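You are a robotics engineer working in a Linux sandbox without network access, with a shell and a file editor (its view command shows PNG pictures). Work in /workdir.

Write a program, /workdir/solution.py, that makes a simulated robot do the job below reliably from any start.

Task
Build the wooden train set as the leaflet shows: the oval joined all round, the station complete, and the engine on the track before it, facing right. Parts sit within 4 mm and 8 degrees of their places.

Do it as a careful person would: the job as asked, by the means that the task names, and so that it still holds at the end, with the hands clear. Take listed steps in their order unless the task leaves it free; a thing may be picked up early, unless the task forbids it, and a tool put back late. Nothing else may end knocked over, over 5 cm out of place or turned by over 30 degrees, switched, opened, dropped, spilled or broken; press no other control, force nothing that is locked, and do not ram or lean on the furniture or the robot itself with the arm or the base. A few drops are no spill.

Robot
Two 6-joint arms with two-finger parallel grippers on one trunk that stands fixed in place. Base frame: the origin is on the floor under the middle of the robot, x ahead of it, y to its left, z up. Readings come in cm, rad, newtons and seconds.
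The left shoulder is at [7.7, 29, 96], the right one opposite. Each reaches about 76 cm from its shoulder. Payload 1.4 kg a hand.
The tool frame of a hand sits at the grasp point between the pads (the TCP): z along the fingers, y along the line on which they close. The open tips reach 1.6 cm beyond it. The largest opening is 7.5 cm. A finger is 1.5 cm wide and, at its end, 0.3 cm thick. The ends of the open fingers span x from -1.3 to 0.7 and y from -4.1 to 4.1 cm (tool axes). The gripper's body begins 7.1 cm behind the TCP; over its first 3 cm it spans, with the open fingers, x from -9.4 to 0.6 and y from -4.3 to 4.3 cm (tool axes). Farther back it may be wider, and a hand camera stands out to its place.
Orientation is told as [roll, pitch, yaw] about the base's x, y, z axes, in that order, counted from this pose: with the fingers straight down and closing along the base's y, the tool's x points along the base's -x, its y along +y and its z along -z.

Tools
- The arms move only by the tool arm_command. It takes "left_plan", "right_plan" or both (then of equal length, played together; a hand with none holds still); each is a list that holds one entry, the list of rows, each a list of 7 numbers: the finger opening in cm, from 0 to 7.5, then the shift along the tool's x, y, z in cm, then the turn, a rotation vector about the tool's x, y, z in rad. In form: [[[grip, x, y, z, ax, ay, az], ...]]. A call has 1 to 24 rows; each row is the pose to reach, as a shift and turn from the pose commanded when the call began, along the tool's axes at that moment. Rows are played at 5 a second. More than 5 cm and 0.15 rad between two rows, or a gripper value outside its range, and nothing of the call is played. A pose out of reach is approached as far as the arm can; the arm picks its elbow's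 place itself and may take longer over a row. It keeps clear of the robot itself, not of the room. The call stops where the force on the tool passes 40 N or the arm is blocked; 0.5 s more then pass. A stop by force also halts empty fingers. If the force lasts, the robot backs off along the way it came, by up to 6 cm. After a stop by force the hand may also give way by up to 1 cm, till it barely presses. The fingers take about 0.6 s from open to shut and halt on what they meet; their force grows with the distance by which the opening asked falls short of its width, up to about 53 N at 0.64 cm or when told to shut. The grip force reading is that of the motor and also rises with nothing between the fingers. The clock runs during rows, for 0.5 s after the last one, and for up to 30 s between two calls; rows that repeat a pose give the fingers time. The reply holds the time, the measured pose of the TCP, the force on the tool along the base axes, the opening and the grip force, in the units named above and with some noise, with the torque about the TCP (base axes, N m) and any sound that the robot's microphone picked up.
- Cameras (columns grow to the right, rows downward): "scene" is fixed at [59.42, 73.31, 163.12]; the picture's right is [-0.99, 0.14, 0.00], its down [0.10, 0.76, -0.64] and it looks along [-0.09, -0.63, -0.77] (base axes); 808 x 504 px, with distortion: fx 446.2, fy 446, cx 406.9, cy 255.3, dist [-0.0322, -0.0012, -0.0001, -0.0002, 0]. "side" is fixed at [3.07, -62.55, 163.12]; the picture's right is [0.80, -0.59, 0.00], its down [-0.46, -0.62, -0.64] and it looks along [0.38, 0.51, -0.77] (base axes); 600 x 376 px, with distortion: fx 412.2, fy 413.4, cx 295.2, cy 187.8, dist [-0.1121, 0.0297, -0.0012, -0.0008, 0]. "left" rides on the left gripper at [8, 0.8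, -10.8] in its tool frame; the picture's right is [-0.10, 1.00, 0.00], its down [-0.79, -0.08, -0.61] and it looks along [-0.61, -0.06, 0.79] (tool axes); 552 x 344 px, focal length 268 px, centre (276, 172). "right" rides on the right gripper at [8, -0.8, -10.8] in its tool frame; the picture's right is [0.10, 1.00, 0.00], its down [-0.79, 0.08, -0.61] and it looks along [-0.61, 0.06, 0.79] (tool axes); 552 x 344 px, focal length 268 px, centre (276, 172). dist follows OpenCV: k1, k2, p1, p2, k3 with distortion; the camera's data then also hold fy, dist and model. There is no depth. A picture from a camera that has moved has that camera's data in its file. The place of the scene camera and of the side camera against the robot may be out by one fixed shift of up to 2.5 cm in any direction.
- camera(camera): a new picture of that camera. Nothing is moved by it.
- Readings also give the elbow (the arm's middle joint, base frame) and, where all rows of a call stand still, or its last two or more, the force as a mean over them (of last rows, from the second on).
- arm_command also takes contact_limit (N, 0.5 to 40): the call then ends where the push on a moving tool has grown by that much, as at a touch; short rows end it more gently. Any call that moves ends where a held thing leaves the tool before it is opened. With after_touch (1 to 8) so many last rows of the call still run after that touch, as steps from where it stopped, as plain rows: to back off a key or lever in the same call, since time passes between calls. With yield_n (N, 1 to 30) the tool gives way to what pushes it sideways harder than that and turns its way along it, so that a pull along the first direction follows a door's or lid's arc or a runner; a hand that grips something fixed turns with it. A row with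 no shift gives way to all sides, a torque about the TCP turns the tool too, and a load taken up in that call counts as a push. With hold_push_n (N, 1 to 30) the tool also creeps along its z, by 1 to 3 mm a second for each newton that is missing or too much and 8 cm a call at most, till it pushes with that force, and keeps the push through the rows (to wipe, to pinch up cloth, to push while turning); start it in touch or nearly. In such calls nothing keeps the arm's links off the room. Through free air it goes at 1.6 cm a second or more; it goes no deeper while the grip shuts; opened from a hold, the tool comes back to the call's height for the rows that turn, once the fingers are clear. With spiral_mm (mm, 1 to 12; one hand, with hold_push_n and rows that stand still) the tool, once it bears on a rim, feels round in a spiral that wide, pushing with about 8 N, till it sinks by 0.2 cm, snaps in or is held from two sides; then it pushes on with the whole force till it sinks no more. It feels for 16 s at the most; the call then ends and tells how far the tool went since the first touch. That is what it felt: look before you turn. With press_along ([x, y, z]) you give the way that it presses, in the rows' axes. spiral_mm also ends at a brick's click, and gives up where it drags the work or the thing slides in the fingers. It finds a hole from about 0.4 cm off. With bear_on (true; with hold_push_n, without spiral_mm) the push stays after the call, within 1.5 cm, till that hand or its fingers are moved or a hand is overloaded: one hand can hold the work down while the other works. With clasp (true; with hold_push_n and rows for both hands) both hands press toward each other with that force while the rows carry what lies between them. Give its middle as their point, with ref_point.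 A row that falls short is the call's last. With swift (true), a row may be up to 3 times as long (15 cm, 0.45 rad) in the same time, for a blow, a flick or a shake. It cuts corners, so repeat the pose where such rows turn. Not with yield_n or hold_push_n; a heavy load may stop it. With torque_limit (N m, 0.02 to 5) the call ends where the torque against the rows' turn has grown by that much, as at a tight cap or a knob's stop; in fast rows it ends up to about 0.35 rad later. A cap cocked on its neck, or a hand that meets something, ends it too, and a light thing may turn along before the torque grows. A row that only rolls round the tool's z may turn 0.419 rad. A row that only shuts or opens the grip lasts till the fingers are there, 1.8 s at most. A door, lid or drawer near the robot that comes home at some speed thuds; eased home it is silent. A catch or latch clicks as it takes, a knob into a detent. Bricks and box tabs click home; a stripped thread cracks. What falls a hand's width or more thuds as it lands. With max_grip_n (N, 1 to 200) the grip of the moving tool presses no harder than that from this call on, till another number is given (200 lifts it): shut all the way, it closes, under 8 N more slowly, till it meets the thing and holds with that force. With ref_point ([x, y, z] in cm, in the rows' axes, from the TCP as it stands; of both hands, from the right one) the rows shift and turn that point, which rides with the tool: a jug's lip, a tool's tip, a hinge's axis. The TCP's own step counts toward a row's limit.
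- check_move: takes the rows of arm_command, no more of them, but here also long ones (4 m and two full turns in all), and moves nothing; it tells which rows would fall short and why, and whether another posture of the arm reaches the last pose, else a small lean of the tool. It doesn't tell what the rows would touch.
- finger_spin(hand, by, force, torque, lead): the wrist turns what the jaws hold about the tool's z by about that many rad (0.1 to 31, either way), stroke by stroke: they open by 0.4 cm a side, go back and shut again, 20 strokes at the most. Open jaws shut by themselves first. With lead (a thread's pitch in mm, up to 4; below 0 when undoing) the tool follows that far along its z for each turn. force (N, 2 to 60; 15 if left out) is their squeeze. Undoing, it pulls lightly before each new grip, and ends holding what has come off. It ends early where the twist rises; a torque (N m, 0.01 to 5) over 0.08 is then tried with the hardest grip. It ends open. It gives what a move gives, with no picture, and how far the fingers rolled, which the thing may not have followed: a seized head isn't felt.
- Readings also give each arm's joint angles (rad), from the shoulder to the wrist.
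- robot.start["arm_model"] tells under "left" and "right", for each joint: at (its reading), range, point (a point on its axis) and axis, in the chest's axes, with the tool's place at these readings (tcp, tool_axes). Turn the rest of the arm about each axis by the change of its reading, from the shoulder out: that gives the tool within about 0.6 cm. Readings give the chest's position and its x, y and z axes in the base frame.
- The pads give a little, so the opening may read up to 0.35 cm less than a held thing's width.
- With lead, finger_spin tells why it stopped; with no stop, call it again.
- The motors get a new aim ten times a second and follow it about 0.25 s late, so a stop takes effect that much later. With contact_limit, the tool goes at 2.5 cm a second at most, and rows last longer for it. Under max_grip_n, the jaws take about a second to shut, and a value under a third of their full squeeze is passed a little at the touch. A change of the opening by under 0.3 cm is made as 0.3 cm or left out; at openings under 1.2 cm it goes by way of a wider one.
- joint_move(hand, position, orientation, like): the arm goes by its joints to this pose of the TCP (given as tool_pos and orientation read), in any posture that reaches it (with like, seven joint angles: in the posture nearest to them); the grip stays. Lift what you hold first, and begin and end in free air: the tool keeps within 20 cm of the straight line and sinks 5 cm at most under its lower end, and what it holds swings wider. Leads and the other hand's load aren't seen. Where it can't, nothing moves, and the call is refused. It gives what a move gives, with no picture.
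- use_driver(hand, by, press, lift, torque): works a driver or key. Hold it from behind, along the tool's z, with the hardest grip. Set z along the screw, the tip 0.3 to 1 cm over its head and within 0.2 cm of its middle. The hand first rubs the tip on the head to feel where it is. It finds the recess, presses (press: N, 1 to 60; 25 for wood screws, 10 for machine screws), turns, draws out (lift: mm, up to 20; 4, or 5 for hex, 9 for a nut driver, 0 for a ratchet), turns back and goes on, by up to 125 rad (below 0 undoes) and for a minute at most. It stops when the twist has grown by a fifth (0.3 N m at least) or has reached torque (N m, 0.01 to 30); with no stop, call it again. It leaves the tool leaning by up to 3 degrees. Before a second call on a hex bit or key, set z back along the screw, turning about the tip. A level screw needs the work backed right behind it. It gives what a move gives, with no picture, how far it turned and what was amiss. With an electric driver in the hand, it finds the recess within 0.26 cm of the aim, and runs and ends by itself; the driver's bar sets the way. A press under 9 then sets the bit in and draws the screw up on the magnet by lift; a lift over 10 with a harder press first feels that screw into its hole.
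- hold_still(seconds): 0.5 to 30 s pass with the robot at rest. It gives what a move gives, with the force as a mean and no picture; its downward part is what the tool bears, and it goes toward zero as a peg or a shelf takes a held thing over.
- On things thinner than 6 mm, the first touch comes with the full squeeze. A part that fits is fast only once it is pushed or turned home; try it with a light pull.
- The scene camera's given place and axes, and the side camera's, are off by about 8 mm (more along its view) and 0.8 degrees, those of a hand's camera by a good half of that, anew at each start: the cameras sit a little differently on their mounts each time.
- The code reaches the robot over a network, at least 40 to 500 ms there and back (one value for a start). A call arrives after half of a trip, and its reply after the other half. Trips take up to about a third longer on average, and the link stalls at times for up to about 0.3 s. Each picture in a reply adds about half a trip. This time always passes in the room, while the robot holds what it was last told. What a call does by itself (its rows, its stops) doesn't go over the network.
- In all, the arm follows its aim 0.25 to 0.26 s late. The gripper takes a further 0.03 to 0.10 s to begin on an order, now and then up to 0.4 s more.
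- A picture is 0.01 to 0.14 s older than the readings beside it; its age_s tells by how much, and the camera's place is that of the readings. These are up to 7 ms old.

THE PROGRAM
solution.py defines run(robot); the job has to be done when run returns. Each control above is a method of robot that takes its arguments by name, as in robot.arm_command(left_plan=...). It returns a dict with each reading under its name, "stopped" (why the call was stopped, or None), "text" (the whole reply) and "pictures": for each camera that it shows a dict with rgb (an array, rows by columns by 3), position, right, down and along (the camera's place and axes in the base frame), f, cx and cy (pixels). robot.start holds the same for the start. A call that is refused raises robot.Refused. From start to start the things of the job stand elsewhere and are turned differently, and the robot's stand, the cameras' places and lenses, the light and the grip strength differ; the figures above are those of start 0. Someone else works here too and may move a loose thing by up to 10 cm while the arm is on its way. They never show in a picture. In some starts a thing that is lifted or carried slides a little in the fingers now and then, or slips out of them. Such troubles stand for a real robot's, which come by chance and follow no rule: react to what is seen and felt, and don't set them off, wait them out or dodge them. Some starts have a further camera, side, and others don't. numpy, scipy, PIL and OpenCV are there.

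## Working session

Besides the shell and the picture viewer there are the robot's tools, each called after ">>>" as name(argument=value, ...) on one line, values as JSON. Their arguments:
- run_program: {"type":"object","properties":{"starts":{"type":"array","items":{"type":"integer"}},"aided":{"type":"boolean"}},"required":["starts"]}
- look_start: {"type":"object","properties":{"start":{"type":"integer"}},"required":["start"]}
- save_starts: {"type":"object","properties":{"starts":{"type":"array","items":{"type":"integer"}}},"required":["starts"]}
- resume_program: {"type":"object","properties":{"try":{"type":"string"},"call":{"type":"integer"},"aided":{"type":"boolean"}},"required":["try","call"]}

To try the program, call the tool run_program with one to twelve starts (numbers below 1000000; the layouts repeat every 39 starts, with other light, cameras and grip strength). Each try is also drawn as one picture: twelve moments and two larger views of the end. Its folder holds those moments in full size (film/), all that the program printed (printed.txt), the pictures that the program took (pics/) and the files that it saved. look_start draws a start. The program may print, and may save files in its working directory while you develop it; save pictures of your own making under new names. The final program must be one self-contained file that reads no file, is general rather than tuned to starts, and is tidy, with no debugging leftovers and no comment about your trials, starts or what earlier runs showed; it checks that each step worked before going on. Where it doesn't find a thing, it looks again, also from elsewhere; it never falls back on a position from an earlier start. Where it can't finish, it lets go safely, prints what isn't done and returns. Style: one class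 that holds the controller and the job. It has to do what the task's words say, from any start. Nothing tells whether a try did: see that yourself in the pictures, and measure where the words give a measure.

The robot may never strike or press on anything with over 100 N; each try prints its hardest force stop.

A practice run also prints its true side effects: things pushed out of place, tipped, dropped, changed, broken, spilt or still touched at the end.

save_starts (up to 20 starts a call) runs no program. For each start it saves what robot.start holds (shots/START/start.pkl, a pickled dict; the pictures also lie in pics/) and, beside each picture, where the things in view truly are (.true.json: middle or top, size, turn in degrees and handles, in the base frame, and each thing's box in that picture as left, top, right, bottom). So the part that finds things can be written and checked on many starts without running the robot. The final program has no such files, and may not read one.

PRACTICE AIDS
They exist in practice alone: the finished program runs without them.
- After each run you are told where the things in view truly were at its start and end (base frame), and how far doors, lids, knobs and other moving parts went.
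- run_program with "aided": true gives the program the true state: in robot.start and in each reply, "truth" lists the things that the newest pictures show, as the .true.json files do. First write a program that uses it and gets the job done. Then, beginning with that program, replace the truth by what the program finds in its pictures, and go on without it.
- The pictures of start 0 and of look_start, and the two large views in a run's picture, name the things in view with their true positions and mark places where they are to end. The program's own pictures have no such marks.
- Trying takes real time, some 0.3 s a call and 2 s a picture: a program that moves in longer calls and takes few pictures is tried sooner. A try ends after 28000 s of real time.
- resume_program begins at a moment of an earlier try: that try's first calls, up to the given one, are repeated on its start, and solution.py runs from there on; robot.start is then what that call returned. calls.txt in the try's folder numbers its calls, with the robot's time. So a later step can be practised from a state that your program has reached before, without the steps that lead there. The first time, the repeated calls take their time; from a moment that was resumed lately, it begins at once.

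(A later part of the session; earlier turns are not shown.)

```bash
cd /workdir && cat src/10_head.py src/20_arm.py src/30_models.py
```

```text
"""Builds the wooden train set as its leaflet shows it.

The hand cameras fit models of the parts to the edges in their pictures. One Kalman filter holds
the places of all parts together with the errors of both arms and camera mounts, so every picture
also calibrates the robot. Each part is steered into its seat by sight and checked afterwards.

Lengths are in cm, angles in rad. The world frame is the base frame with z = 0 on the table top.
Poses are 4 x 4 matrices. A twist is a turn about the origin of a pose and a shift, in world axes.
"""
from collections import Counter
from itertools import product
from types import SimpleNamespace as Record

import cv2
import numpy as np
from scipy.linalg import block_diag
from scipy.spatial import ConvexHull
from scipy.spatial.transform import Rotation

PI = np.pi


# ------------------------------------------------------------------------------------------ poses

def turn(axis, angle):
    """The pose that is turned about axis 0, 1 or 2; an array of angles gives an array of poses."""
    angle = np.asarray(angle, float)
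    i, j = (axis + 1) % 3, (axis + 2) % 3
    pose = np.tile(np.eye(4), angle.shape + (1, 1))
    pose[..., i, i] = pose[..., j, j] = np.cos(angle)
    pose[..., j, i] = np.sin(angle)
    pose[..., i, j] = -np.sin(angle)
    return pose


def shift(x=0.0, y=0.0, z=0.0):
    vector = np.stack(np.broadcast_arrays(x, y, z), -1)
    pose = np.tile(np.eye(4), vector.shape[:-1] + (1, 1))
    pose[..., :3, 3] = vector
    return pose


def flat(x, y, yaw):
    return shift(x, y) @ turn(2, yaw)


def yaw_of(pose):
    return np.arctan2(pose[..., 1, 0], pose[..., 0, 0])


def wrap(angle, period=2 * PI):
    return (angle + period / 2) % period - period / 2


def inverse(pose):
    return np.linalg.inv(pose)


def carry(pose, points):
    """Points given in the frame of a pose (or of each of many poses), in the frame outside."""
    return np.asarray(points) @ np.swapaxes(pose[..., :3, :3], -1, -2) + pose[..., None, :3, 3]


def nudge(pose, twist):
    moved = pose.copy()
    moved[:3, :3] = Rotation.from_rotvec(twist[:3]).as_matrix() @ pose[:3, :3]
    moved[:3, 3] += twist[3:]
    return moved


def twist_to(goal, pose):
    spin = Rotation.from_matrix(goal[:3, :3] @ pose[:3, :3].T).as_rotvec()
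    return np.r_[spin, goal[:3, 3] - pose[:3, 3]]


def twists_about(axes, pivots, origin):
    """The twists at an origin (as columns) of unit turns about axes through pivots."""
    return np.vstack([axes.T, np.cross(axes, origin - pivots).T])


def frame_twists(pose, origin):
    """The twists at an origin of unit turns about and shifts along the axes of a pose."""
    axes = pose[:3, :3]
    return np.hstack([twists_about(axes.T, pose[:3, 3], origin), np.vstack([0 * axes, axes])])


def variances(*sigmas):
    return np.diag(np.hstack(sigmas) ** 2)


# ------------------------------------------------------------------------------------------- arms

TABLE_HEIGHT = 74.0
SIDES = {"left": 1, "right": -1}
DOWN = np.diag([-1.0, 1.0, -1.0, 1.0])
SHOULDER = np.array([6.0, 30.0, 96.0 - TABLE_HEIGHT])
SHOULDER_OFFSET, UPPER_ARM, FOREARM, WRIST = 2.0, 26.4, (24.5, 6.0), 7.4
HAND, REACH = (4.4, 16.63), 76.0
JOINT_LOW = np.array([-2.4, -1.45, 0.42, -1.48, 0.15, -2.0])
JOINT_HIGH = np.array([2.4, 1.95, 2.98, 1.48, 2.99, 2.0])
LINK_MASSES = np.array([1.5, 1.0, 0.45, 0.9])
DEAD_BAND = np.array([0.0027, 0.007, 0.0035, 0.0025, 0.0023, 0.0038])
JOINT_PLAY = np.array([0.0022, 0.0008, 0.0008, 0.0008, 0.0015, 0.0015])
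OFFSET_DRIFT = 0.0006
# With a straighter elbow the arm gets soft, and at last its friction reads as a hard push.
BENT_ELBOW, STIFF_ELBOW = 0.95, 0.65
TIP, FULL_OPENING = 1.6, 7.5

# The robot keeps its hands off its trunk, a slab between these corners, and off a ball at each
# shoulder. For that a hand counts as some balls: x, y, z and radius.
TRUNK, SHOULDER_RADIUS, BODY_GAP = ((-14.5, -41.5, 5.0), (14.5, 41.5, 11.4)), 4.0, 0.3
HAND_BALLS = np.array([(x, side * y, z, radius) for side in (-1, 1) for x, y, z, radius in (
    (-8.8, 4.6, -8.1, 3.5), (8.7, 0.6, -12.9, 2.8), (-2.2, 3.0, -5.8, 5.7), (-0.5, 3.7, -0.8, 3.3))])

# An arm's errors: offsets, sag per unit of load and present play of its joints; twists of its base
# and of its camera's mount.
OFFSETS, SAG, PLAY, BASE, MOUNT = (slice(6 * i, 6 * i + 6) for i in range(5))
ERROR_MEAN = np.r_[np.zeros(7), 0.0005, 0.0005, 0.01, 0.016, np.zeros(19)]
ERROR_SIGMA = np.r_[[0.025] * 6, 1e-6, 0.001, 0.0015, 0.006, 0.008, 1e-6, JOINT_PLAY,
                    0.012, 0.012, 0.005, 0.3, 0.3, 0.6, [0.007] * 3, 0.5, 0.5, 0.9]


def links(side, joints):
    """The frames after each joint and that of the tool, for one set of joint angles or many."""
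    q = np.moveaxis(np.asarray(joints, float), -1, 0)
    frames = [shift(*SHOULDER * [1, side, 1]) @ turn(2, -side * q[0])]
    for step in (shift(SHOULDER_OFFSET) @ turn(1, q[1]),
                 shift(z=UPPER_ARM) @ turn(1, q[2] - PI / 2),
                 shift(FOREARM[0], 0, FOREARM[1]) @ turn(1, q[3] - PI / 2),
                 shift(z=-WRIST) @ turn(0, side * (q[4] - PI / 2)),
                 turn(2, side * q[5]),
                 shift(-HAND[0], 0, -HAND[1]) @ DOWN):
        frames.append(frames[-1] @ step)
    return frames


def joint_axes(side, frames):
    """The axis of each joint and a point on it."""
    columns, signs = (2, 1, 1, 1, 0, 2), (-side, 1, 1, 1, side, side)
    axes = [sign * frame[:3, column] for frame, column, sign in zip(frames, columns, signs)]
    return np.array(axes), np.array([frame[:3, 3] for frame in frames[:6]])


def joint_loads(side, joints):
    """The torque of the arm's weight on each joint, in N m."""
    frames = links(side, joints)
    axes, pivots = joint_axes(side, frames)
    centres = np.array([pivots[1:3].mean(0), pivots[2:4].mean(0), pivots[4],
                        pivots[4] + 8 * frames[6][:3, 2]])
    weights = np.outer(LINK_MASSES, [0, 0, -0.0981])
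    beyond = [np.array([1, 2, 3, 5]) >= joint for joint in range(6)]
    return np.array([np.cross(centres[borne] - pivot, weights[borne]).sum(0) @ axis
                     for axis, pivot, borne in zip(axes, pivots, beyond)])


def solve_joints(side, tool):
    """The joint angles, elbow up, for a pose of the tool or many. Out of reach, the arm stretches
    toward it, with the elbow just beyond its limit."""
    wrist = carry(tool, [[-HAND[0], 0, -HAND[1]]])[..., 0, :] - SHOULDER * [1, side, 1]
    azimuth = np.arctan2(wrist[..., 1], wrist[..., 0])
    local = turn(2, -azimuth) @ tool @ DOWN
    pitch = np.arctan2(local[..., 0, 2], local[..., 2, 2])
    lean = -np.arcsin(np.clip(local[..., 1, 2], -1, 1))
    roll = np.arctan2(local[..., 1, 0], local[..., 1, 1])
    out = np.hypot(wrist[..., 0], wrist[..., 1]) - SHOULDER_OFFSET + WRIST * np.sin(pitch)
    up = wrist[..., 2] + WRIST * np.cos(pitch)
    forearm = np.hypot(*FOREARM)
    cosine = (out ** 2 + up ** 2 - UPPER_ARM ** 2 - forearm ** 2) / (2 * UPPER_ARM * forearm)
    bend = np.arccos(np.clip(cosine, -1, 0.985))
    shoulder = np.arctan2(out, up) - np.arctan2(forearm * np.sin(bend),
                                                UPPER_ARM + forearm * np.cos(bend))
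    elbow = bend + np.arctan2(FOREARM[1], FOREARM[0])
    return np.stack([-side * azimuth, shoulder, elbow, wrap(pitch - shoulder - elbow + PI),
                     PI / 2 + side * lean, side * roll], -1)


def tool_at(side, joints):
    return links(side, joints)[6]


def body_room(side, joints):
    """How far a hand is from the robot's own body."""
    frames = links(side, joints)
    centres = carry(frames[6], HAND_BALLS[:, :3])
    trunk = np.linalg.norm(centres - centres.clip(*TRUNK), axis=-1)
    shoulder = np.linalg.norm(centres - frames[1][..., None, :3, 3], axis=-1) - SHOULDER_RADIUS
    return (np.minimum(trunk, shoulder) - HAND_BALLS[:, 3]).min(-1)


def joint_room(joints):
    """How far the joints are from their limits."""
    return np.minimum(joints - JOINT_LOW, JOINT_HIGH - joints).min(-1)


def awkwardness(side, joints):
    """A cost for being near a joint's limit, the robot's body or full stretch."""
    room, body = joint_room(joints), body_room(side, joints)
    costs = 0.06 / np.minimum(room, body / 16).clip(0.025) + 2 * (BENT_ELBOW - joints[..., 2]).clip(0)
    return np.where((room > 0.05) & (body > BODY_GAP), costs, np.inf)


# ------------------------------------------------------------------------------ shapes of the parts

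WOOD, BLUE, RED, WHITE, YELLOW, BLACK, LEAF, BARK, CLOTH = range(9)
# For each paint: a mix of red, green and blue, and the least value that this has on the paint, in
# the open and in the shadow of a hand.
PAINT_MIX = np.array([[1, 0, 0], [0, 0, 1], [1, -1, 0], [0.5, -0.85, 0.5], [1, 0, -1],
                      [-0.2, -0.7, -0.1], [-1.7, 1.3, 0], [1.2, -1.2, 0]], np.float32)
PAINT_LEAST = np.array([[95, 90, 15, 0, 40, -125, 10, -12], [43, 40, 2, -2, 12, -125, -12, -12]])
# Mixes for brightness and for the two ways in which a colour can differ from that of the cloth.
TONES = np.array([[0.25, 0.5, 0.25], [1.5, -1.17, 0], [0, -1.02, 1.5]], np.float32)
CLOTH_COLOUR = np.array([90, 115, 78], np.float32)
SIGHT, HAND_SHADOW, SHADED_WOOD = 58.0, 21.0, 125

TRACK_TOP, TRACK_WIDTH, HALF_STRAIGHT, RADIUS, HALF_BEND = 1.2, 4.0, 7.2, 10.0, PI / 8
JOINT_CENTRE, PEG, NECK, SOCKET, SLOT, END_GAP = 1.15, 0.577, 0.32, 0.7, 0.42, 0.02
RAILS = ((-2.0, 1), (-1.6, -1), (-1.0, 1), (1.0, -1), (1.6, 1), (2.0, -1))
PLATFORM_TOP, PLATFORM, LEDGE = 1.8, (9.2, 2.6, 11.6), 6.5
HOLE, HOLE_DEPTH, GROOVE, ROOF_SOCKET = 0.8, 1.3, 0.3, 0.8
POST_HOLES, TREE_HOLES, SIGNAL_HOLE = ((-3, 6), (3, 6)), ((-7.5, 10), (7.5, 10)), (7.5, 4)
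RED_LAMP = np.array([0, -0.75, 6.15])
TILTS, ROUND = np.radians([0, 10, 20, -15, 32, -32, 44, -46, 50, 56, 62]), 12
SKEWS = (0.0, -0.3, 0.3, -0.5, 0.5, -0.65, 0.65)


def solid(paint, points):
    """A convex body: its corners and the planes that bound it."""
    hull = ConvexHull(points)
    return Record(paint=paint, points=hull.points[hull.vertices],
                  planes=np.unique(hull.equations.round(5), axis=0))


def block(paint, xs, ys, zs, bevel=0.0):
    corners = np.array(list(product(xs, ys, zs)), float)
    inward = bevel * np.sign(corners.mean(0) - corners)
    return solid(paint, np.vstack([corners + inward * (1 - axis) for axis in np.eye(3)]))


def lathe(paint, profile, pose=np.eye(4)):
    """A body of revolution about the z axis of a pose, from pairs of radius and height."""
    angles = np.arange(20) * PI / 10
    return solid(paint, carry(pose, [(1.008 * radius * np.cos(a), 1.008 * radius * np.sin(a), z)
                                     for radius, z in profile for a in angles]))


def line(start, end):
    """Samples of an edge that has the face on its left: x, y and the outward normal."""
    start, span = np.array(start, float), np.subtract(end, start)
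    length = np.linalg.norm(span)
    count = max(1, round(length / 0.22) - 1)
    points = start + np.outer(np.arange(1, count + 1) / (count + 1), span)
    return np.c_[points, np.tile([span[1] / length, -span[0] / length], (count, 1))]


def arc(centre, radius, first, last):
    angles = np.linspace(first, last, round(abs(last - first) * radius / 0.22) + 1)[1:-1]
    radial = np.c_[np.cos(angles), np.sin(angles)]
    return np.c_[centre + radius * radial, np.sign(last - first) * radial]


def lay(samples, pose, height, paint, worth=1):
    """Edge samples in the plane z = height of a pose: point and outward normal, both in space,
    the paint of their face, and their worth in telling whether a model fits."""
    return np.c_[carry(pose, np.c_[samples[:, :2], np.full(len(samples), height)]),
                 samples[:, 2:] @ pose[:3, :2].T, np.tile([paint, worth], (len(samples), 1))]


def along_track(kind, distance):
    """The pose on the centre line of a piece of track at a distance from its middle."""
    if kind == "curve":
        return shift(y=RADIUS) @ turn(2, distance / RADIUS) @ shift(y=-RADIUS)
    return shift(distance)


def track_end(kind, sign):
    """The peg end (sign 1) or the socket end (sign -1) of a piece of track."""
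    return along_track(kind, sign * (RADIUS * HALF_BEND if kind == "curve" else HALF_STRAIGHT))


def track_edges(kind):
    if kind == "curve":
        rails = [arc((0, RADIUS), RADIUS - y, -PI / 2 - way * HALF_BEND, -PI / 2 + way * HALF_BEND)
                 for y, way in RAILS]
    else:
        rails = [line((-way * HALF_STRAIGHT, y), (way * HALF_STRAIGHT, y)) for y, way in RAILS]
    edges = [lay(np.vstack(rails), np.eye(4), TRACK_TOP, WOOD)]
    for sign, radius, half in ((1, PEG, NECK), (-1, SOCKET, SLOT)):
        spans = ((-2, -1.6), (-1, -half), (half, 1), (1.6, 2))
        faces = [line(*[(-sign * END_GAP, y) for y in span[::sign]]) for span in spans]
        sides = [line(*[(x, side * half) for x in (0, 0.6)[::-side * sign]]) for side in (-1, 1)]
        head = arc((JOINT_CENTRE, 0), radius, -2.5 * sign, 2.5 * sign)
        edges += [lay(np.vstack(faces + sides), track_end(kind, sign), TRACK_TOP, WOOD),
                  lay(head, track_end(kind, sign), TRACK_TOP, WOOD, len(edges[0]) / 40)]
    return np.vstack(edges)


def track_solids(kind):
    count = 3 if kind == "curve" else 1
    half = RADIUS * HALF_BEND if kind == "curve" else HALF_STRAIGHT
    section = list(product([0], (-2, 2), (0, TRACK_TOP)))
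    cuts = carry(along_track(kind, np.linspace(-half, half, 2 * count + 1)), section)
    peg = carry(track_end(kind, 1), [(x, side * y, z) for x, y in ((0, NECK), (1.2, PEG), (1.7, 0.2))
                                     for side in (-1, 1) for z in (0, TRACK_TOP)])
    bodies = [cuts[2 * i:2 * i + 3].reshape(-1, 3) for i in range(count)]
    return [solid(WOOD, points) for points in bodies + [peg]]


def platform_edges():
    half, front, back = PLATFORM
    corners = [(LEDGE, 2), (LEDGE, front), (half, front), (half, back), (-half, back),
               (-half, front), (-LEDGE, front), (-LEDGE, 2)]
    rims = [arc(hole, HOLE, 2 * PI, 0) for hole in POST_HOLES + TREE_HOLES + (SIGNAL_HOLE,)]
    sides = [line(*pair) for pair in zip(corners, corners[1:])]
    return lay(np.vstack(rims + sides), np.eye(4), PLATFORM_TOP, BLUE)


def dowel(paint, height):
    return lathe(paint, ((0.65, 0), (0.75, 0.1), (0.75, height - 0.1), (0.65, height)))


def engine_solids():
    wheels = [lathe(BLACK, ((1.0, -0.2), (1.0, 0.2)), shift(x, y, 1.0) @ turn(0, PI / 2))
              for x, y in product((-2.1, 2.1), (-1.3, 1.3))]
    boiler = ((1.0, -0.65), (1.15, -0.5), (1.15, 3.25), (1.0, 3.4))
    return wheels + [block(BLACK, (-3.6, 3.6), (-0.9, 0.9), (0.6, 2.1), 0.1),
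                     block(RED, (-3.62, -0.87), (-1.4, 1.4), (2.1, 4.7), 0.19),
                     lathe(RED, boiler, shift(z=3.0) @ turn(1, PI / 2)),
                     lathe(BLACK, ((0.49, 4.1), (0.49, 5.22), (0.41, 5.3)), shift(2.3))]


def grasp(width, sites, sides, tilts=TILTS, skew=0.0, extra=0.0):
    """A way to hold a part: its grips, which are poses of the tool in the part's frame, and their
    costs. The fingertips stand at a site (a pose and its cost), come from one of so many sides,
    and tilt about the closing line. Fingers that come askew swing the part round as they close."""
    choices = list(product(sites, range(sides), tilts))
    grips = [site @ turn(2, 2 * PI * side / sides)
             @ shift(0.3 * np.sin(tilt), 0, 0.45 * abs(np.sin(tilt)))
             @ turn(1, -tilt) @ DOWN @ shift(0.1, 0, -TIP) for (site, _), side, tilt in choices]
    swings = [site @ turn(2, skew) @ inverse(site) for (site, _), _, _ in choices]
    costs = [extra + cost + 2.5 * abs(tilt) for (_, cost), _, tilt in choices]
    return Record(width=width, opening=min(width + 1.4 + 3.5 * abs(skew), FULL_OPENING), skew=skew,
                  grips=np.array(grips), swings=np.array(swings), costs=np.array(costs),
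                  sites=np.array([site[:3, 3] for site, _ in sites]))


def flat_grasps(width, sites, sides, tilts=TILTS, ends=()):
    """The plain grasp of a part with flat sides, and spare ones: askew, or at its very ends."""
    return [grasp(width, sites, sides, tilts)] + [
        grasp(width, [*sites, *ends], sides, tilts, skew, 1.5 + 2 * abs(skew)) for skew in SKEWS]


def bar_grasps(kind, width, distances, end):
    sites = [(along_track(kind, distance) @ shift(z=0.2), 0.15 * abs(distance))
             for distance in distances]
    ends = [(along_track(kind, distance) @ shift(z=0.2), 2.0) for distance in (-end, end)]
    return flat_grasps(width, sites, 2, TILTS[:9], ends)


def model(solids, key, grasps=(), count=1, folds=1, edges=None):
    """A kind of part: its bodies, the paint to look for, its grasps (the first being the one to
    seat it with), how many the set has, in how many turns it looks the same, and the edges of its
    top faces if these are to be fitted instead of its outline."""
    points = np.vstack([body.points for body in solids])
    low, high = points.min(0), points.max(0)
    grid = [np.linspace(low[i], high[i], int((high - low)[i] / 1.3) + 2) for i in (0, 1)]
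    return Record(solids=solids, key=key, grasps=grasps, count=count, folds=folds, edges=edges,
                  points=points, centre=(low + high) / 2, sole=np.array(list(product(*grid, [0.0]))))


MODELS = {
    "station": model(
        track_solids("straight")
        + [block(BLUE, (-PLATFORM[0], PLATFORM[0]), PLATFORM[1:], (0, PLATFORM_TOP)),
           block(BLUE, (-LEDGE, LEDGE), (2, PLATFORM[1]), (0, PLATFORM_TOP))],
        BLUE, [grasp(4.35, [(shift(0, 6, PLATFORM_TOP - 0.5) @ turn(2, PI / 2), 0)], 2, TILTS[:4])],
        edges=np.vstack([track_edges("straight"), platform_edges()])),
    "curve": model(track_solids("curve"), WOOD, bar_grasps("curve", 4.0, range(-2, 3), 3.0),
                   count=8, edges=track_edges("curve")),
    "straight": model(track_solids("straight"), WOOD,
                      bar_grasps("straight", 4.0, range(-4, 5, 2), 5.8), edges=track_edges("straight")),
    "engine": model(engine_solids(), RED, flat_grasps(2.8, [(shift(-2.2, 0, 2.9), 0)], 2)),
    "roof": model([solid(RED, [(x, side * y, z) for x, side in product((-4.8, 4.8), (-1, 1))
                               for y, z in ((2.1, 0), (2.1, 1.2), (0, 2.6))])],
                  RED, bar_grasps("roof", 4.2, (-2, 0, 2), 3.4), folds=2),
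    "signal": model([dowel(YELLOW, 4.1), block(BLACK, (-0.75, 0.75), (-0.75, 0.75), (4, 7), 0.13)],
                    YELLOW, flat_grasps(1.5, [(shift(z=4.8), 0)], 4)),
    "post": model([dowel(WHITE, 6.0)], WHITE, [grasp(1.5, [(shift(z=4.0), 0)], ROUND)], count=2,
                  folds=ROUND),
    "tree": model([dowel(BARK, 2.7),
                   lathe(LEAF, ((1.38, 2.6), (1.57, 2.83), (1.49, 4.08), (0.29, 6.6)))],
                  LEAF, [grasp(3.15, [(shift(z=2.2), 0)], ROUND)], count=2, folds=ROUND),
}


def toppled(kind, upright, grasps):
    """The model of a part that lies on its side, given the pose of its upright model then."""
    solids = [solid(body.paint, carry(upright, body.points)) for body in MODELS[kind].solids]
    shape = model(solids, MODELS[kind].key, grasps)
    shape.upright = upright
    return shape


def toppled_dowel(kind, height, lean, width, places, spare=()):
    sites = [(shift(x, 0, z), 0) for x, z in places]
    return toppled(kind, shift(z=height) @ turn(1, PI / 2 + lean),
                   [*flat_grasps(width, sites, 2, TILTS[:9]), *spare])


def toppled_engine(side):
    """The engine on one of its sides. It is stood up by its chimney, or just moved by its cab."""
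    chimney, cab = shift(4.95, 2.3 * side, 0.6), shift(2.35, -2.1 * side, 1.7) @ turn(2, PI / 2)
    return toppled("engine", shift(z=1.5) @ turn(1, PI / 2) @ turn(2, side * PI / 2),
                   [grasp(1.0, [(chimney @ turn(2, PI), 0)], 1, TILTS[[4, 6, 8, 9, 10]]),
                    grasp(1.0, [(chimney, 0)], 1, TILTS[[0, 3, 5]]), grasp(4.7, [(cab, 1)], 2)])


BY_THE_TRUNK = grasp(1.5, [(shift(1.0, 0, 1.0) @ turn(2, PI), 2.0)], 1, TILTS[[0, 1, 3, 5]])
TOPPLED = {
    "engine": [toppled_engine(-1), toppled_engine(1)],
    "signal": [toppled_dowel("signal", 0.75, 0, 1.5, ((2.6, 0.2), (5.0, 0.2)))],
    "post": [toppled_dowel("post", 0.75, 0, 1.5, ((2.6, 0.2), (4.4, 0.2)))],
    "tree": [toppled_dowel("tree", 1.75, 0.064, 3.15, ((2.9, 0.6),), [BY_THE_TRUNK])],
}


# ------------------------------------------------------------------------------- shape of the hand

# Sections of a finger from its tip up: z in the tool's frame, x of its back edge, and how far its
# inner and outer faces lie beyond half the opening. All have the same front edge.
FINGER = np.array([(1.5, -0.46, 0, 0.27), (0.9, -1.07, 0, 0.46), (-0.9, -2.67, 0.06, 0.76),
                   (-2.6, -4.42, 0.22, 1.46), (-4.6, -6.2, 0.3, 2.31), (-5.6, -7.2, 0.3, 2.7)])
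FINGER_FRONT, CAMERA = 0.52, (8.0, 0.0, -10.8)


def finger_corners(section, opening, side):
    z, back, inner, outer = section
    return [(x, side * (opening / 2 + y), z) for x, y in
            ((back, inner), (FINGER_FRONT, inner), (FINGER_FRONT, outer), (back, inner + 0.2))]


def finger_solids(opening):
    return [solid(BLACK, finger_corners(low, opening, side) + finger_corners(high, opening, side))
            for side in (-1, 1) for low, high in zip(FINGER, FINGER[1:])]


def palm_solid(opening):
    half = max(4.3, opening / 2 + 2.8)
    return block(BLACK, (-9.4, 1.0), (-half, half), (-8.5, -6.2))


def hand_points(opening):
    """Points all over the lower side of a hand, its camera and its wrist."""
    heights = np.r_[np.arange(TIP, -1, -0.4), np.arange(-1.3, -5.6, -0.8)]
    sections = np.c_[heights, np.array([np.interp(-heights, -FINGER[:, 0], column)
                                        for column in FINGER.T[1:]]).T]
    corners = np.array([finger_corners(section, opening, side)
                        for section in sections for side in (-1, 1)])
    half = max(4.3, opening / 2 + 3.0)
    palm = list(product(np.linspace(-9.7, 1, 9), np.linspace(-half, half, 10), [-5.6]))
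    camera = CAMERA + np.array(list(product((-1.6, 0, 1.6), (-2.2, 0, 2.2), (-1.6, 1.6))))
    wrist = list(product((-10.5, 2), (-6, 6), (-13, -20, -28)))
    return np.vstack([corners[:, [0, 1, 2]].reshape(-1, 3), corners.mean(1), palm, camera, wrist])
```

```bash
cd /workdir && cat src/50_class.py
```

```text
# ---------------------------------------------------------------------------------------- the job

PART_SLOTS = 26
HOVER, SAFE_LEVEL, DRAGS, STRAY, BLOCKED = 3.0, 8.5, (7.0, 3.0), 0.24, 8.0
STATES = 60 + 6 * PART_SLOTS
# How far a part may be from where it is expected, if need be: tilt, turn, slide and rise. Only a
# camera that is near can tell the last of these.
SLACKS, NEAR = np.array([(0, 0, 0, 0), (0, 0.1, 0.6, 0), (0.06, 0.1, 0.6, 0.4)]), 30.0
# Where each hand looks from, the first place also being where it waits: x, y, z, yaw and tilt.
LOOKOUTS = ((25, 41, 21, 0, 0), (29, 42, 17, 0.9, 0.1), (42, 34, 16, 0.2, 0.35),
            (40, 17, 16, -0.5, 0.25), (26, 15, 19, -1.2, -0.1), (24, 25, 19, 1.1, 0))


class TrainBuilder:
    """The controller of both arms, its knowledge of the table, and the steps of the leaflet."""

    def __init__(self, robot):
        self.robot = robot
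        self.parts = {}
        self.looks = 0
        self.hints, self.losses, self.unfound = [], [], []
        self.glimpses = []
        self.top, self.walls = np.ones(GRID, bool), np.zeros(GRID, np.float32)
        self.edge = self.site = None
        self.random = np.random.default_rng(0)
        self.occupants = [None] * len(STEPS)
        self.tallies = Counter()
        self.covariance = np.zeros((STATES, STATES))
        self.arms = []
        for index, (name, side) in enumerate(SIDES.items()):
            rows = np.arange(30 * index, 30 * index + 30)
            self.covariance[rows, rows] = ERROR_SIGMA ** 2
            self.arms.append(Record(name=name, side=side, rows=rows, errors=ERROR_MEAN.copy(),
                                    joints=np.zeros(6), aim=None, opening=FULL_OPENING, width=0.0,
                                    held=None, firm=0.0, mount=None, cloth=CLOTH_COLOUR, view=None,
                                    snags=[]))

    # ------------------------------------------------------------------------------- the filter

    @staticmethod
    def joint_errors(arm, joints):
        sag = arm.errors[SAG] * joint_loads(arm.side, joints)
        return arm.errors[OFFSETS] + sag + arm.errors[PLAY]

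    @staticmethod
    def base(arm):
        shoulder = shift(*SHOULDER * [1, arm.side, 1])
        return nudge(shoulder, arm.errors[BASE]) @ inverse(shoulder)

    def tool(self, arm, joints=None):
        """Where the tool of an arm truly is, now or at other joint readings."""
        joints = arm.joints if joints is None else joints
        return self.base(arm) @ tool_at(arm.side, joints + self.joint_errors(arm, joints))

    def camera(self, arm, joints=None):
        return self.tool(arm, joints) @ arm.mount @ nudge(np.eye(4), arm.errors[MOUNT])

    def joints_for(self, arm, tool):
        """The joint readings at which the tool is truly at a pose, or at each of many."""
        joints = solve_joints(arm.side, inverse(self.base(arm)) @ tool)
        return joints - self.joint_errors(arm, joints if joints.ndim == 1 else arm.joints)

    def tool_twists(self, arm, origin):
        """How each state of the filter moves a point that rides on the tool."""
        frames = links(arm.side, arm.joints + self.joint_errors(arm, arm.joints))
        joints = twists_about(*joint_axes(arm.side, frames), origin)
        shoulder = shift(*SHOULDER * [1, arm.side, 1])
        twists = np.zeros((6, STATES))
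        twists[:, arm.rows[:MOUNT.start]] = np.hstack(
            [joints, joints * joint_loads(arm.side, arm.joints), joints,
             frame_twists(shoulder, origin)])
        return twists

    def mount_twists(self, arm, origin):
        twists = np.zeros((6, STATES))
        twists[:, arm.rows[MOUNT]] = frame_twists(self.camera(arm), origin)
        return twists

    def sight_twists(self, arm, part):
        """How each state of the filter moves a part against the camera of an arm."""
        origin = part.pose[:3, 3]
        return np.eye(STATES)[part.rows] - self.tool_twists(arm, origin) - self.mount_twists(arm, origin)

    def spread(self, twists):
        return twists @ self.covariance @ twists.T

    def measure(self, twists, noise, information, pull):
        """Takes in a measurement of some twists, given as information and pull."""
        common = self.covariance @ twists.T
        gain = common @ np.linalg.inv(np.eye(len(pull)) + information @ (twists @ common + noise))
        self.covariance -= gain @ information @ common.T
        self.covariance = (self.covariance + self.covariance.T) / 2
        change = gain @ pull
        for arm in self.arms:
            arm.errors += change[arm.rows]
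        for part in self.parts.values():
            part.pose = nudge(part.pose, change[part.rows])

    def remap(self, rows, twists):
        """Replaces some states by a linear function of all."""
        self.covariance[rows] = twists @ self.covariance
        self.covariance[:, rows] = self.covariance @ twists.T

    def loosen(self, part, tilt=0.0, yaw=0.0, slide=0.0, rise=0.0):
        self.covariance[part.rows, part.rows] += np.square([tilt, tilt, yaw, slide, slide, rise])

    def sense(self, arm, reply):
        """Takes in an arm's readings; what the hand holds goes with it."""
        joints = np.delete(reply[arm.name + "_joint angles"], 2)
        arm.width = reply[arm.name + "_width"]
        part, before = arm.held, self.tool(arm)
        if part:
            own = np.eye(STATES)[part.rows]
            self.remap(part.rows, own - self.tool_twists(arm, part.pose[:3, 3]))
        play, kept = arm.rows[PLAY], np.where(abs(joints - arm.joints) < 0.0005, 0.8, 0.0)
        self.remap(play, kept[:, None] * np.eye(STATES)[play])
        self.covariance[play, play] += (1 - kept ** 2) * JOINT_PLAY ** 2
        drift = arm.rows[OFFSETS]
        self.covariance[drift, drift] += OFFSET_DRIFT ** 2 * abs(joints - arm.joints).max()
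        arm.errors[PLAY] *= kept
        arm.joints = joints
        if part:
            motion = self.tool(arm) @ inverse(before)
            part.pose = motion @ part.pose
            self.remap(part.rows, block_diag(motion[:3, :3], motion[:3, :3]) @ own
                       + self.tool_twists(arm, part.pose[:3, 3]))
            self.loosen(part, 0.003, 0.002, 0.01, 0.01)

    def add_part(self, kind, shape, pose):
        free = [slot for slot in range(PART_SLOTS) if slot not in self.parts]
        slot = free[0] if free else min(self.parts, key=lambda key: self.parts[key].sightings)
        part = Record(kind=kind, shape=shape, pose=pose, slot=slot, seen=-1, missed=-1, sightings=0,
                      rows=np.arange(60 + 6 * slot, 66 + 6 * slot), resting=False, doubts=0,
                      lamps=0.0)
        self.parts[slot] = part
        self.remap(part.rows, np.zeros((6, STATES)))
        return part

    def forget(self, part):
        if self.known(part):
            del self.parts[part.slot]
            if part.sightings > 1:
                self.losses.append(carry(part.pose, [part.shape.centre])[0] * [1, 1, 0])

    def known(self, part):
        return self.parts.get(part.slot) is part

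    def holder(self, part):
        return next((arm for arm in self.arms if arm.held is part), None)

    def rest(self, part, gate=14.0):
        """Takes a part to stand on the table, if that agrees with what is known of it."""
        upright = flat(*part.pose[:2, 3], yaw_of(part.pose))
        track = self.standing([other for other in self.others(part) if other.shape.edges is not None])
        if clearance(track, upright, (part.shape.sole + part.shape.centre * [1, 1, 0]) / 2) < 0:
            return
        gap = twist_to(upright, part.pose)[[0, 1, 5]]
        twists = np.eye(STATES)[part.rows[[0, 1, 5]]]
        doubt = self.spread(twists) + variances(0.01, 0.01, 0.08)
        if gap @ np.linalg.solve(doubt, gap) < gate:
            information = np.linalg.inv(variances(0.002, 0.002, 0.01))
            self.measure(twists, 0, information, information @ gap)
            part.resting = True

    # ----------------------------------------------------------------------------------- seeing

    def view_of(self, arm, picture):
        """A hand camera's picture, balanced on the cloth and with the hand itself masked."""
        cloth = cloth_colour(picture["rgb"])
        arm.cloth = arm.cloth if cloth is None else cloth
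        colour = cv2.GaussianBlur(picture["rgb"].astype(np.float32), (0, 0), 0.6)
        colour *= CLOTH_COLOUR / arm.cloth
        view = Record(pose=self.camera(arm), focal=picture["f"], colour=colour,
                      centre=np.array([picture["cx"], picture["cy"]]) - 0.5,
                      labels=paint_labels(colour))
        hand = finger_solids(arm.width) + [palm_solid(arm.width)]
        view.hidden = grow(cover(view, hand, self.tool(arm)), 3)
        return view

    def find_mount(self, arm):
        """Finds where a hand's camera sits by the open fingers in its first picture."""
        start, picture = self.robot.start, self.robot.start["pictures"][arm.name]
        self.sense(arm, start)
        tool, camera = shift(*start[arm.name + "_tool_pos"]), shift(*picture["position"])
        tool[:3, :3] = Rotation.from_euler("xyz", start[arm.name + "_orientation"]).as_matrix()
        camera[:3, :3] = Rotation.from_matrix(
            np.c_[picture["right"], picture["down"], picture["along"]]).as_matrix()
        arm.mount = inverse(tool @ DOWN) @ camera
        view, tool = self.view_of(arm, picture), self.tool(arm)
        view.hidden[:] = np.arange(len(view.hidden))[:, None] > 1.25 * view.centre[1]
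        fingers, twists = model(finger_solids(arm.width), BLACK), -self.mount_twists(arm, tool[:3, 3])
        fit = fit_model(view, fingers, tool, self.spread(twists), reach=30)
        fit = fit and fit_model(view, fingers, tool, self.spread(twists), start=fit.pose, reach=6)
        if fit and fit.quality > 0.5:
            self.measure(twists, variances([0.004] * 3, [0.04] * 3), fit.information, fit.pull)

    def look(self, arm, widely=True):
        """Takes a picture with a hand's camera and brings the known parts up to date with it.
        Looking widely also takes in new ones."""
        picture = self.robot.camera(camera=arm.name)["pictures"][arm.name]
        arm.view = view = self.view_of(arm, picture)
        self.looks += 1
        eye = view.pose[:3, 3]
        for part in sorted(self.parts.values(), key=lambda part: (
                part.shape.edges is None, np.linalg.norm(part.pose[:3, 3] - eye))):
            self.track(arm, view, part)
        if self.site is not None and not arm.held:
            self.find_seated(arm, view)
        if widely or self.missing():
            self.detect(arm, view)
        if self.site is not None:
            self.take_stock()
        return view

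    def screens(self, view, shape, pose, part=None):
        """The other parts that may hide some of a shape in a picture."""
        pixels = project(view, carry(pose, shape.points))
        return [(other.shape.solids, other.pose) for other in self.parts.values()
                if other is not part and depth(view, other.pose[:3, 3]) > 3
                and (other.missed < self.looks or self.holder(other))
                and overlap_in_picture(pixels, project(view, carry(other.pose, other.shape.points)))]

    def track(self, arm, view, part):
        """Fits a known part in a picture; it is forgotten if it is plainly gone."""
        view.pose = self.camera(arm)
        shape, held = part.shape, self.holder(part)
        centre = carry(part.pose, [shape.centre])[0]
        distance, ray = depth(view, centre), centre - view.pose[:3, 3]
        steepness = 1 if shape.edges is None or held else -ray[2] / np.linalg.norm(ray)
        if (distance < 4 or np.linalg.norm(ray) > SIGHT or steepness < min(0.3, distance / 80)
                or abs(project(view, centre) / view.centre - 1).max() > 1.6):
            return
        others = self.screens(view, shape, part.pose, part)
        sight = in_sight(view, model_edges(view, shape, part.pose)[0], others).mean()
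        if sight < (0.45 if distance > 25 else 0.25 if shape.edges is None else 0.15):
            return
        seated = any(part is other for other in self.occupants)
        slacks = SLACKS[:3 if distance < NEAR and steepness > 0.45 else 2]
        if seated and part.kind == "post" and self.occupants[-1]:
            return
        if sight < 0.35 or seated and part.kind in ("signal", "tree", "post"):
            slacks = SLACKS[:1]
        if len(slacks) == 3 and not (part.resting or held or seated):
            self.loosen(part, 0.03, 0, 0, 0.1)
        twists, scale = self.sight_twists(arm, part), view.focal / distance
        blur, stretch = (2 / scale, 0.02) if shape.edges is None else (1 / scale, 0.003)
        noise = block_diag(0.005 * blur ** 2 * np.eye(3),
                           0.08 * blur ** 2 * np.eye(3) + stretch ** 2 * np.outer(ray, ray))
        least = 0.5 if held or part.kind == "station" else 0.6 if shape.edges is None else 0.7
        fit, overlap = refit(view, shape, part.pose, self.spread(twists) + noise, others, slacks, least)
        if fit:
            self.loosen(part, *fit.slack)
            part.resting &= not fit.slack[0]
            self.measure(twists, noise, fit.information, fit.pull)
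            part.seen, part.quality = self.looks, fit.quality
            part.sightings += 1
            if not part.resting and not held:
                self.rest(part)
            if shape is MODELS["signal"] and not held:
                self.find_lamps(view, part, fit.pose, others)
        elif not (seated and distance > NEAR and overlap > 0.5):
            part.missed = self.looks
            if (sight > 0.6 and steepness > 0.3 and overlap < (0.08 if seated else 0.35)
                    and not held and bare_share(view, shape, part.pose) > 0.35):
                self.forget(part)

    def find_lamps(self, view, signal, pose, others):
        """Weighs up which two faces of the signal bear the lamps, and turns its model to suit."""
        faces = pose @ turn(2, np.arange(4) * PI / 2)
        lamps = carry(faces, [RED_LAMP])[:, 0]
        toward = view.pose[:3, 3] - lamps
        distances = np.linalg.norm(toward, axis=1)
        facing = -(faces[:, :3, 1] * toward).sum(1) / distances
        red = lookup(view.colour @ PAINT_MIX[RED], project(view, lamps), 0) > 35
        clear = in_sight(view, lamps, others) & (facing > 0.3)
        signal.lamps += (clear * np.where(red, 2, -1) * facing * 20 / distances) @ [1, -1, 1, -1]
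        if signal.lamps < 0:
            signal.pose = signal.pose @ turn(2, -np.copysign(PI / 2, signal.pose[0, 0]))
            signal.lamps *= -1

    def find_seated(self, arm, view):
        """Looks in the seats of finished steps for parts that have been lost from sight."""
        for step, part in zip(STEPS, self.occupants):
            pose = self.site @ step.pose
            if (self.tallies["done", step.index] and (not part or part.missed == self.looks)
                    and 4 < depth(view, pose[:3, 3]) < NEAR + 10):
                others = [screen for screen in self.screens(view, step.shape, pose)
                          if screen[0] is not step.shape.solids
                          or np.linalg.norm(screen[1][:3, 3] - pose[:3, 3]) > 3.5]
                fit = refit(view, step.shape, pose, SEAT_SPREAD, others, SLACKS[:1], 0.75)[0]
                if fit and fit.sight > 0.5:
                    self.enrol(arm, view, step.kind, step.shape, fit.pose)

    def explained(self, view, key):
        """The pixels in which no new part of a paint is to be sought. One that has gone astray
        during the work may lie on the track or the platform."""
        astray = self.site is not None and key in [MODELS[kind].key for kind in self.missing()]
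        mask = view.hidden.copy()
        for part in self.parts.values():
            if (part.missed < self.looks or self.holder(part)) and depth(view, part.pose[:3, 3]) > 3:
                solids = [body for body in part.shape.solids
                          if not astray or body.paint == key or body.paint not in (WOOD, BLUE)]
                mask |= grow(cover(view, solids, part.pose), 2)
        return mask

    def detect(self, arm, view):
        """Adds the parts that a picture shows and that are not yet known."""
        view.pose = self.camera(arm)
        for key in (BLUE, WOOD, RED, YELLOW, LEAF, WHITE):
            known = self.explained(view, key)
            mask = ((view.labels == key) & ~known).astype(np.uint8)
            mask = cv2.morphologyEx(mask, cv2.MORPH_OPEN, np.ones((2, 2), np.uint8), anchor=(0, 0))
            if key == WHITE:
                mask = cv2.morphologyEx(mask, cv2.MORPH_TOPHAT, np.ones((27, 27), np.uint8))
            ground = (view.labels == CLOTH) | known ^ self.explained(view, None)
            for blob in blobs(mask, ground, known):
                place = at_height(view, blob.centre, 1.5)
                if self.identify(arm, view, (view.labels == key) & ~known, key, blob):
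                    view.pose = self.camera(arm)
                    known = self.explained(view, key)
                elif blob.area * (depth(view, place) / view.focal) ** 2 > 2:
                    self.hints.append(place)

    def identify(self, arm, view, mask, key, blob):
        """Tries each kind of part of a paint, turned all ways, on a patch of that paint."""
        shapes, grounds = list(MODELS.items()), [0.0]
        if self.site is not None:
            shapes += [(kind, shape) for kind in self.missing() for shape in TOPPLED.get(kind, ())]
            chart = widen(self.standing(), 1.0)
            grounds += [top for top in (TRACK_TOP, PLATFORM_TOP)
                        if abs(chart[cells(at_height(view, blob.centre, top + 1))] - top) < 0.3]
        best = Record(merit=0.0)
        for (kind, shape), ground in product(shapes, grounds):
            for pose in guess_poses(view, shape, mask, blob, ground) if shape.key == key else ():
                fit, others = Record(pose=pose), self.screens(view, shape, pose)
                for reach in (8, 5, 3):
                    fit = fit and fit_model(view, shape, pose, GUESS_SPREAD, others, fit.pose, reach)
                if fit and fit.quality > 0.7 and (
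                        fit.sight > 0.55 and fit.matches > 25 or kind == "station" and fit.matches > 120):
                    overlap = match_template(view, shape, fit.pose, mask, 0)[0]
                    merit = fit.quality + overlap + 0.3 * fit.sight - 0.01 * fit.surprise
                    centre = carry(fit.pose, [shape.centre])[0]
                    if overlap > 0.5 and merit > best.merit and self.at_hand(centre, key):
                        best = Record(merit=merit, pose=fit.pose, kind=kind, shape=shape)
        return self.enrol(arm, view, best.kind, best.shape, best.pose) if best.merit else None

    def at_hand(self, point, key):
        """Whether a point is within reach. Something white must also be on the open table, or it
        is the edge of the leaflet."""
        away = np.linalg.norm(abs(point[:2]) - SHOULDER[:2])
        return away < REACH + 3 and (key != WHITE or grow(self.top, 4)[cells(point)])

    def enrol(self, arm, view, kind, shape, pose):
        """Takes in a part that a picture shows, in place of older notions of what is there."""
        for other in list(self.parts.values()):
            gap = np.linalg.norm(carry(other.pose, [other.shape.centre]) - carry(pose, [shape.centre]))
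            kinds, same = (kind, other.kind), other.shape.key == shape.key
            if np.linalg.norm(other.pose[:3, 3] - pose[:3, 3]) < 3.5 or same and gap < 3.5:
                if (kinds == ("straight", "station") or same and self.holder(other)
                        or kind == other.kind and other.seen == self.looks and gap < 1.2):
                    return None
                if kinds == ("station", "straight") or same and other.seen < self.looks:
                    self.forget(other)
        part, (x, y) = self.add_part(kind, shape, pose), pose[:2, 3]
        if shape.folds == ROUND:
            part.pose = pose @ turn(2, np.arctan2(y - np.sign(y) * SHOULDER[1], x - SHOULDER[0])
                                    - yaw_of(pose))
        elif shape is MODELS["signal"]:
            part.pose = pose @ turn(2, wrap(yaw_of(pose), PI / 2) - PI / 2 - yaw_of(pose))
        self.remap(part.rows, self.tool_twists(arm, pose[:3, 3]))
        self.loosen(part, 0.05, 0.1, 0.5, 0.5)
        if depth(view, pose[:3, 3]) > NEAR:
            self.rest(part, np.inf)
        self.track(arm, view, part)
        if part.seen < self.looks:
            self.forget(part)
            return None
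        return part

    # ----------------------------------------------------------------------------------- moving

    def play(self, arm, aims, pace=1.0):
        """Commands an arm through some joint angles, in rows as long as they may be."""
        rows = [arm.aim]
        for aim in aims:
            tools = tool_at(arm.side, np.linspace(rows[-1], aim, 11))
            steps = inverse(tools[:-1]) @ tools[1:]
            length = max(np.linalg.norm(steps[:, :3, 3], axis=1).max() / 4.5,
                         Rotation.from_matrix(steps[:, :3, :3]).magnitude().max() / 0.135)
            rows += list(np.linspace(rows[-1], aim, int(10 * length / pace) + 2)[1:])
        for first in range(1, len(rows), 20):
            batch = np.array(rows[first:first + 20])
            steps = inverse(tool_at(arm.side, arm.aim)) @ tool_at(arm.side, batch)
            plan = np.c_[np.full(len(batch), arm.opening), steps[:, :3, 3],
                         Rotation.from_matrix(steps[:, :3, :3]).as_rotvec()]
            reply = self.robot.arm_command(**{arm.name + "_plan": [plan.tolist()]})
            self.sense(arm, reply)
            arm.aim = batch[-1]
            if reply["stopped"] or abs(arm.aim - arm.joints).max() > 0.15:
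                arm.aim = arm.joints
                raise RuntimeError(f"the {arm.name} arm was stopped: {reply['stopped']}")

    def follow(self, arm, path, pace=1.0):
        """Moves an arm through joint readings; the commands lead them by the joints' friction."""
        changes = np.diff([arm.joints] + list(path), axis=0)
        aims = list(path + DEAD_BAND * np.tanh(changes / 0.0035))
        self.play(arm, aims + aims[-1:] * (3 if aims[-1][2] < BENT_ELBOW else 0), pace)

    def jump(self, arm, joints):
        """Sends an arm through free air to joint angles, after which its command is known."""
        tool = tool_at(arm.side, joints)
        self.sense(arm, self.robot.joint_move(
            hand=arm.name, position=(tool[:3, 3] + [0, 0, TABLE_HEIGHT]).tolist(),
            orientation=Rotation.from_matrix((tool @ DOWN)[:3, :3]).as_euler("xyz").tolist(),
            like=np.insert(joints, 2, 0).tolist()))
        arm.aim = joints

    def grip(self, arm, opening):
        arm.opening = opening
        self.play(arm, [arm.aim] * 2)

    @staticmethod
    def lookout(arm, index):
        x, y, z, yaw, tilt = LOOKOUTS[index]
        tool = shift(x, arm.side * y, z) @ turn(2, arm.side * yaw) @ turn(1, -tilt) @ DOWN
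        return solve_joints(arm.side, tool)

    def survey(self):
        """Looks over the table with both hands, charts it and picks the site for the oval."""
        for arm in self.arms:
            self.jump(arm, self.lookout(arm, 0))
        for arm in self.arms:
            self.grip(arm, 0.0)
            for index in (5, 4, 3, 2, 1, 0):
                self.follow(arm, [self.lookout(arm, index)])
                self.glimpse(arm)
        self.chart_table()
        self.search()
        self.chart_table()
        self.choose_site()

    def glimpse(self, arm):
        """Looks, and keeps the cloth in the picture for the chart of the table."""
        view = self.look(arm)
        self.glimpses.append(Record(arm=arm, joints=arm.joints, focal=view.focal, centre=view.centre,
                                    cloth=~grow((view.labels != CLOTH) | view.hidden, 1)))

    def chart_table(self):
        """Charts the open table top, the frame of its near edge, and what stands round it."""
        cloth = relief((part.shape, part.pose) for part in self.parts.values()) > 0
        for glimpse in self.glimpses:
            glimpse.pose = self.camera(glimpse.arm, glimpse.joints)
            cloth |= seen_from_above(glimpse, glimpse.cloth)
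        cloth = grow(~grow(~cloth, 3), 3)
        self.top = ~grow(~grow(cloth, 24), 24)
        places = np.stack(np.indices(GRID), -1) * CELL + CORNER
        yaws = np.radians(np.arange(-35, 35, 0.5))
        frames = turn(2, yaws)[:, :2, :2]
        bounds = np.percentile(places[::4, ::4][self.top[::4, ::4]] @ frames, (1, 99), axis=1)
        best = ((bounds[1] - bounds[0]) @ [1, 0.5]).argmin()
        ahead, aside = np.moveaxis(places @ frames[best], -1, 0)
        near, right, left = bounds[0, best, 0], bounds[0, best, 1], bounds[1, best, 1]
        self.edge = flat(near / np.cos(yaws[best]), 0, yaws[best])
        walls = ~self.top & (ahead > near + 25) & (aside > right + 3) & (aside < left - 3)
        self.walls = np.float32(40) * (walls | (aside < right - 7))
```

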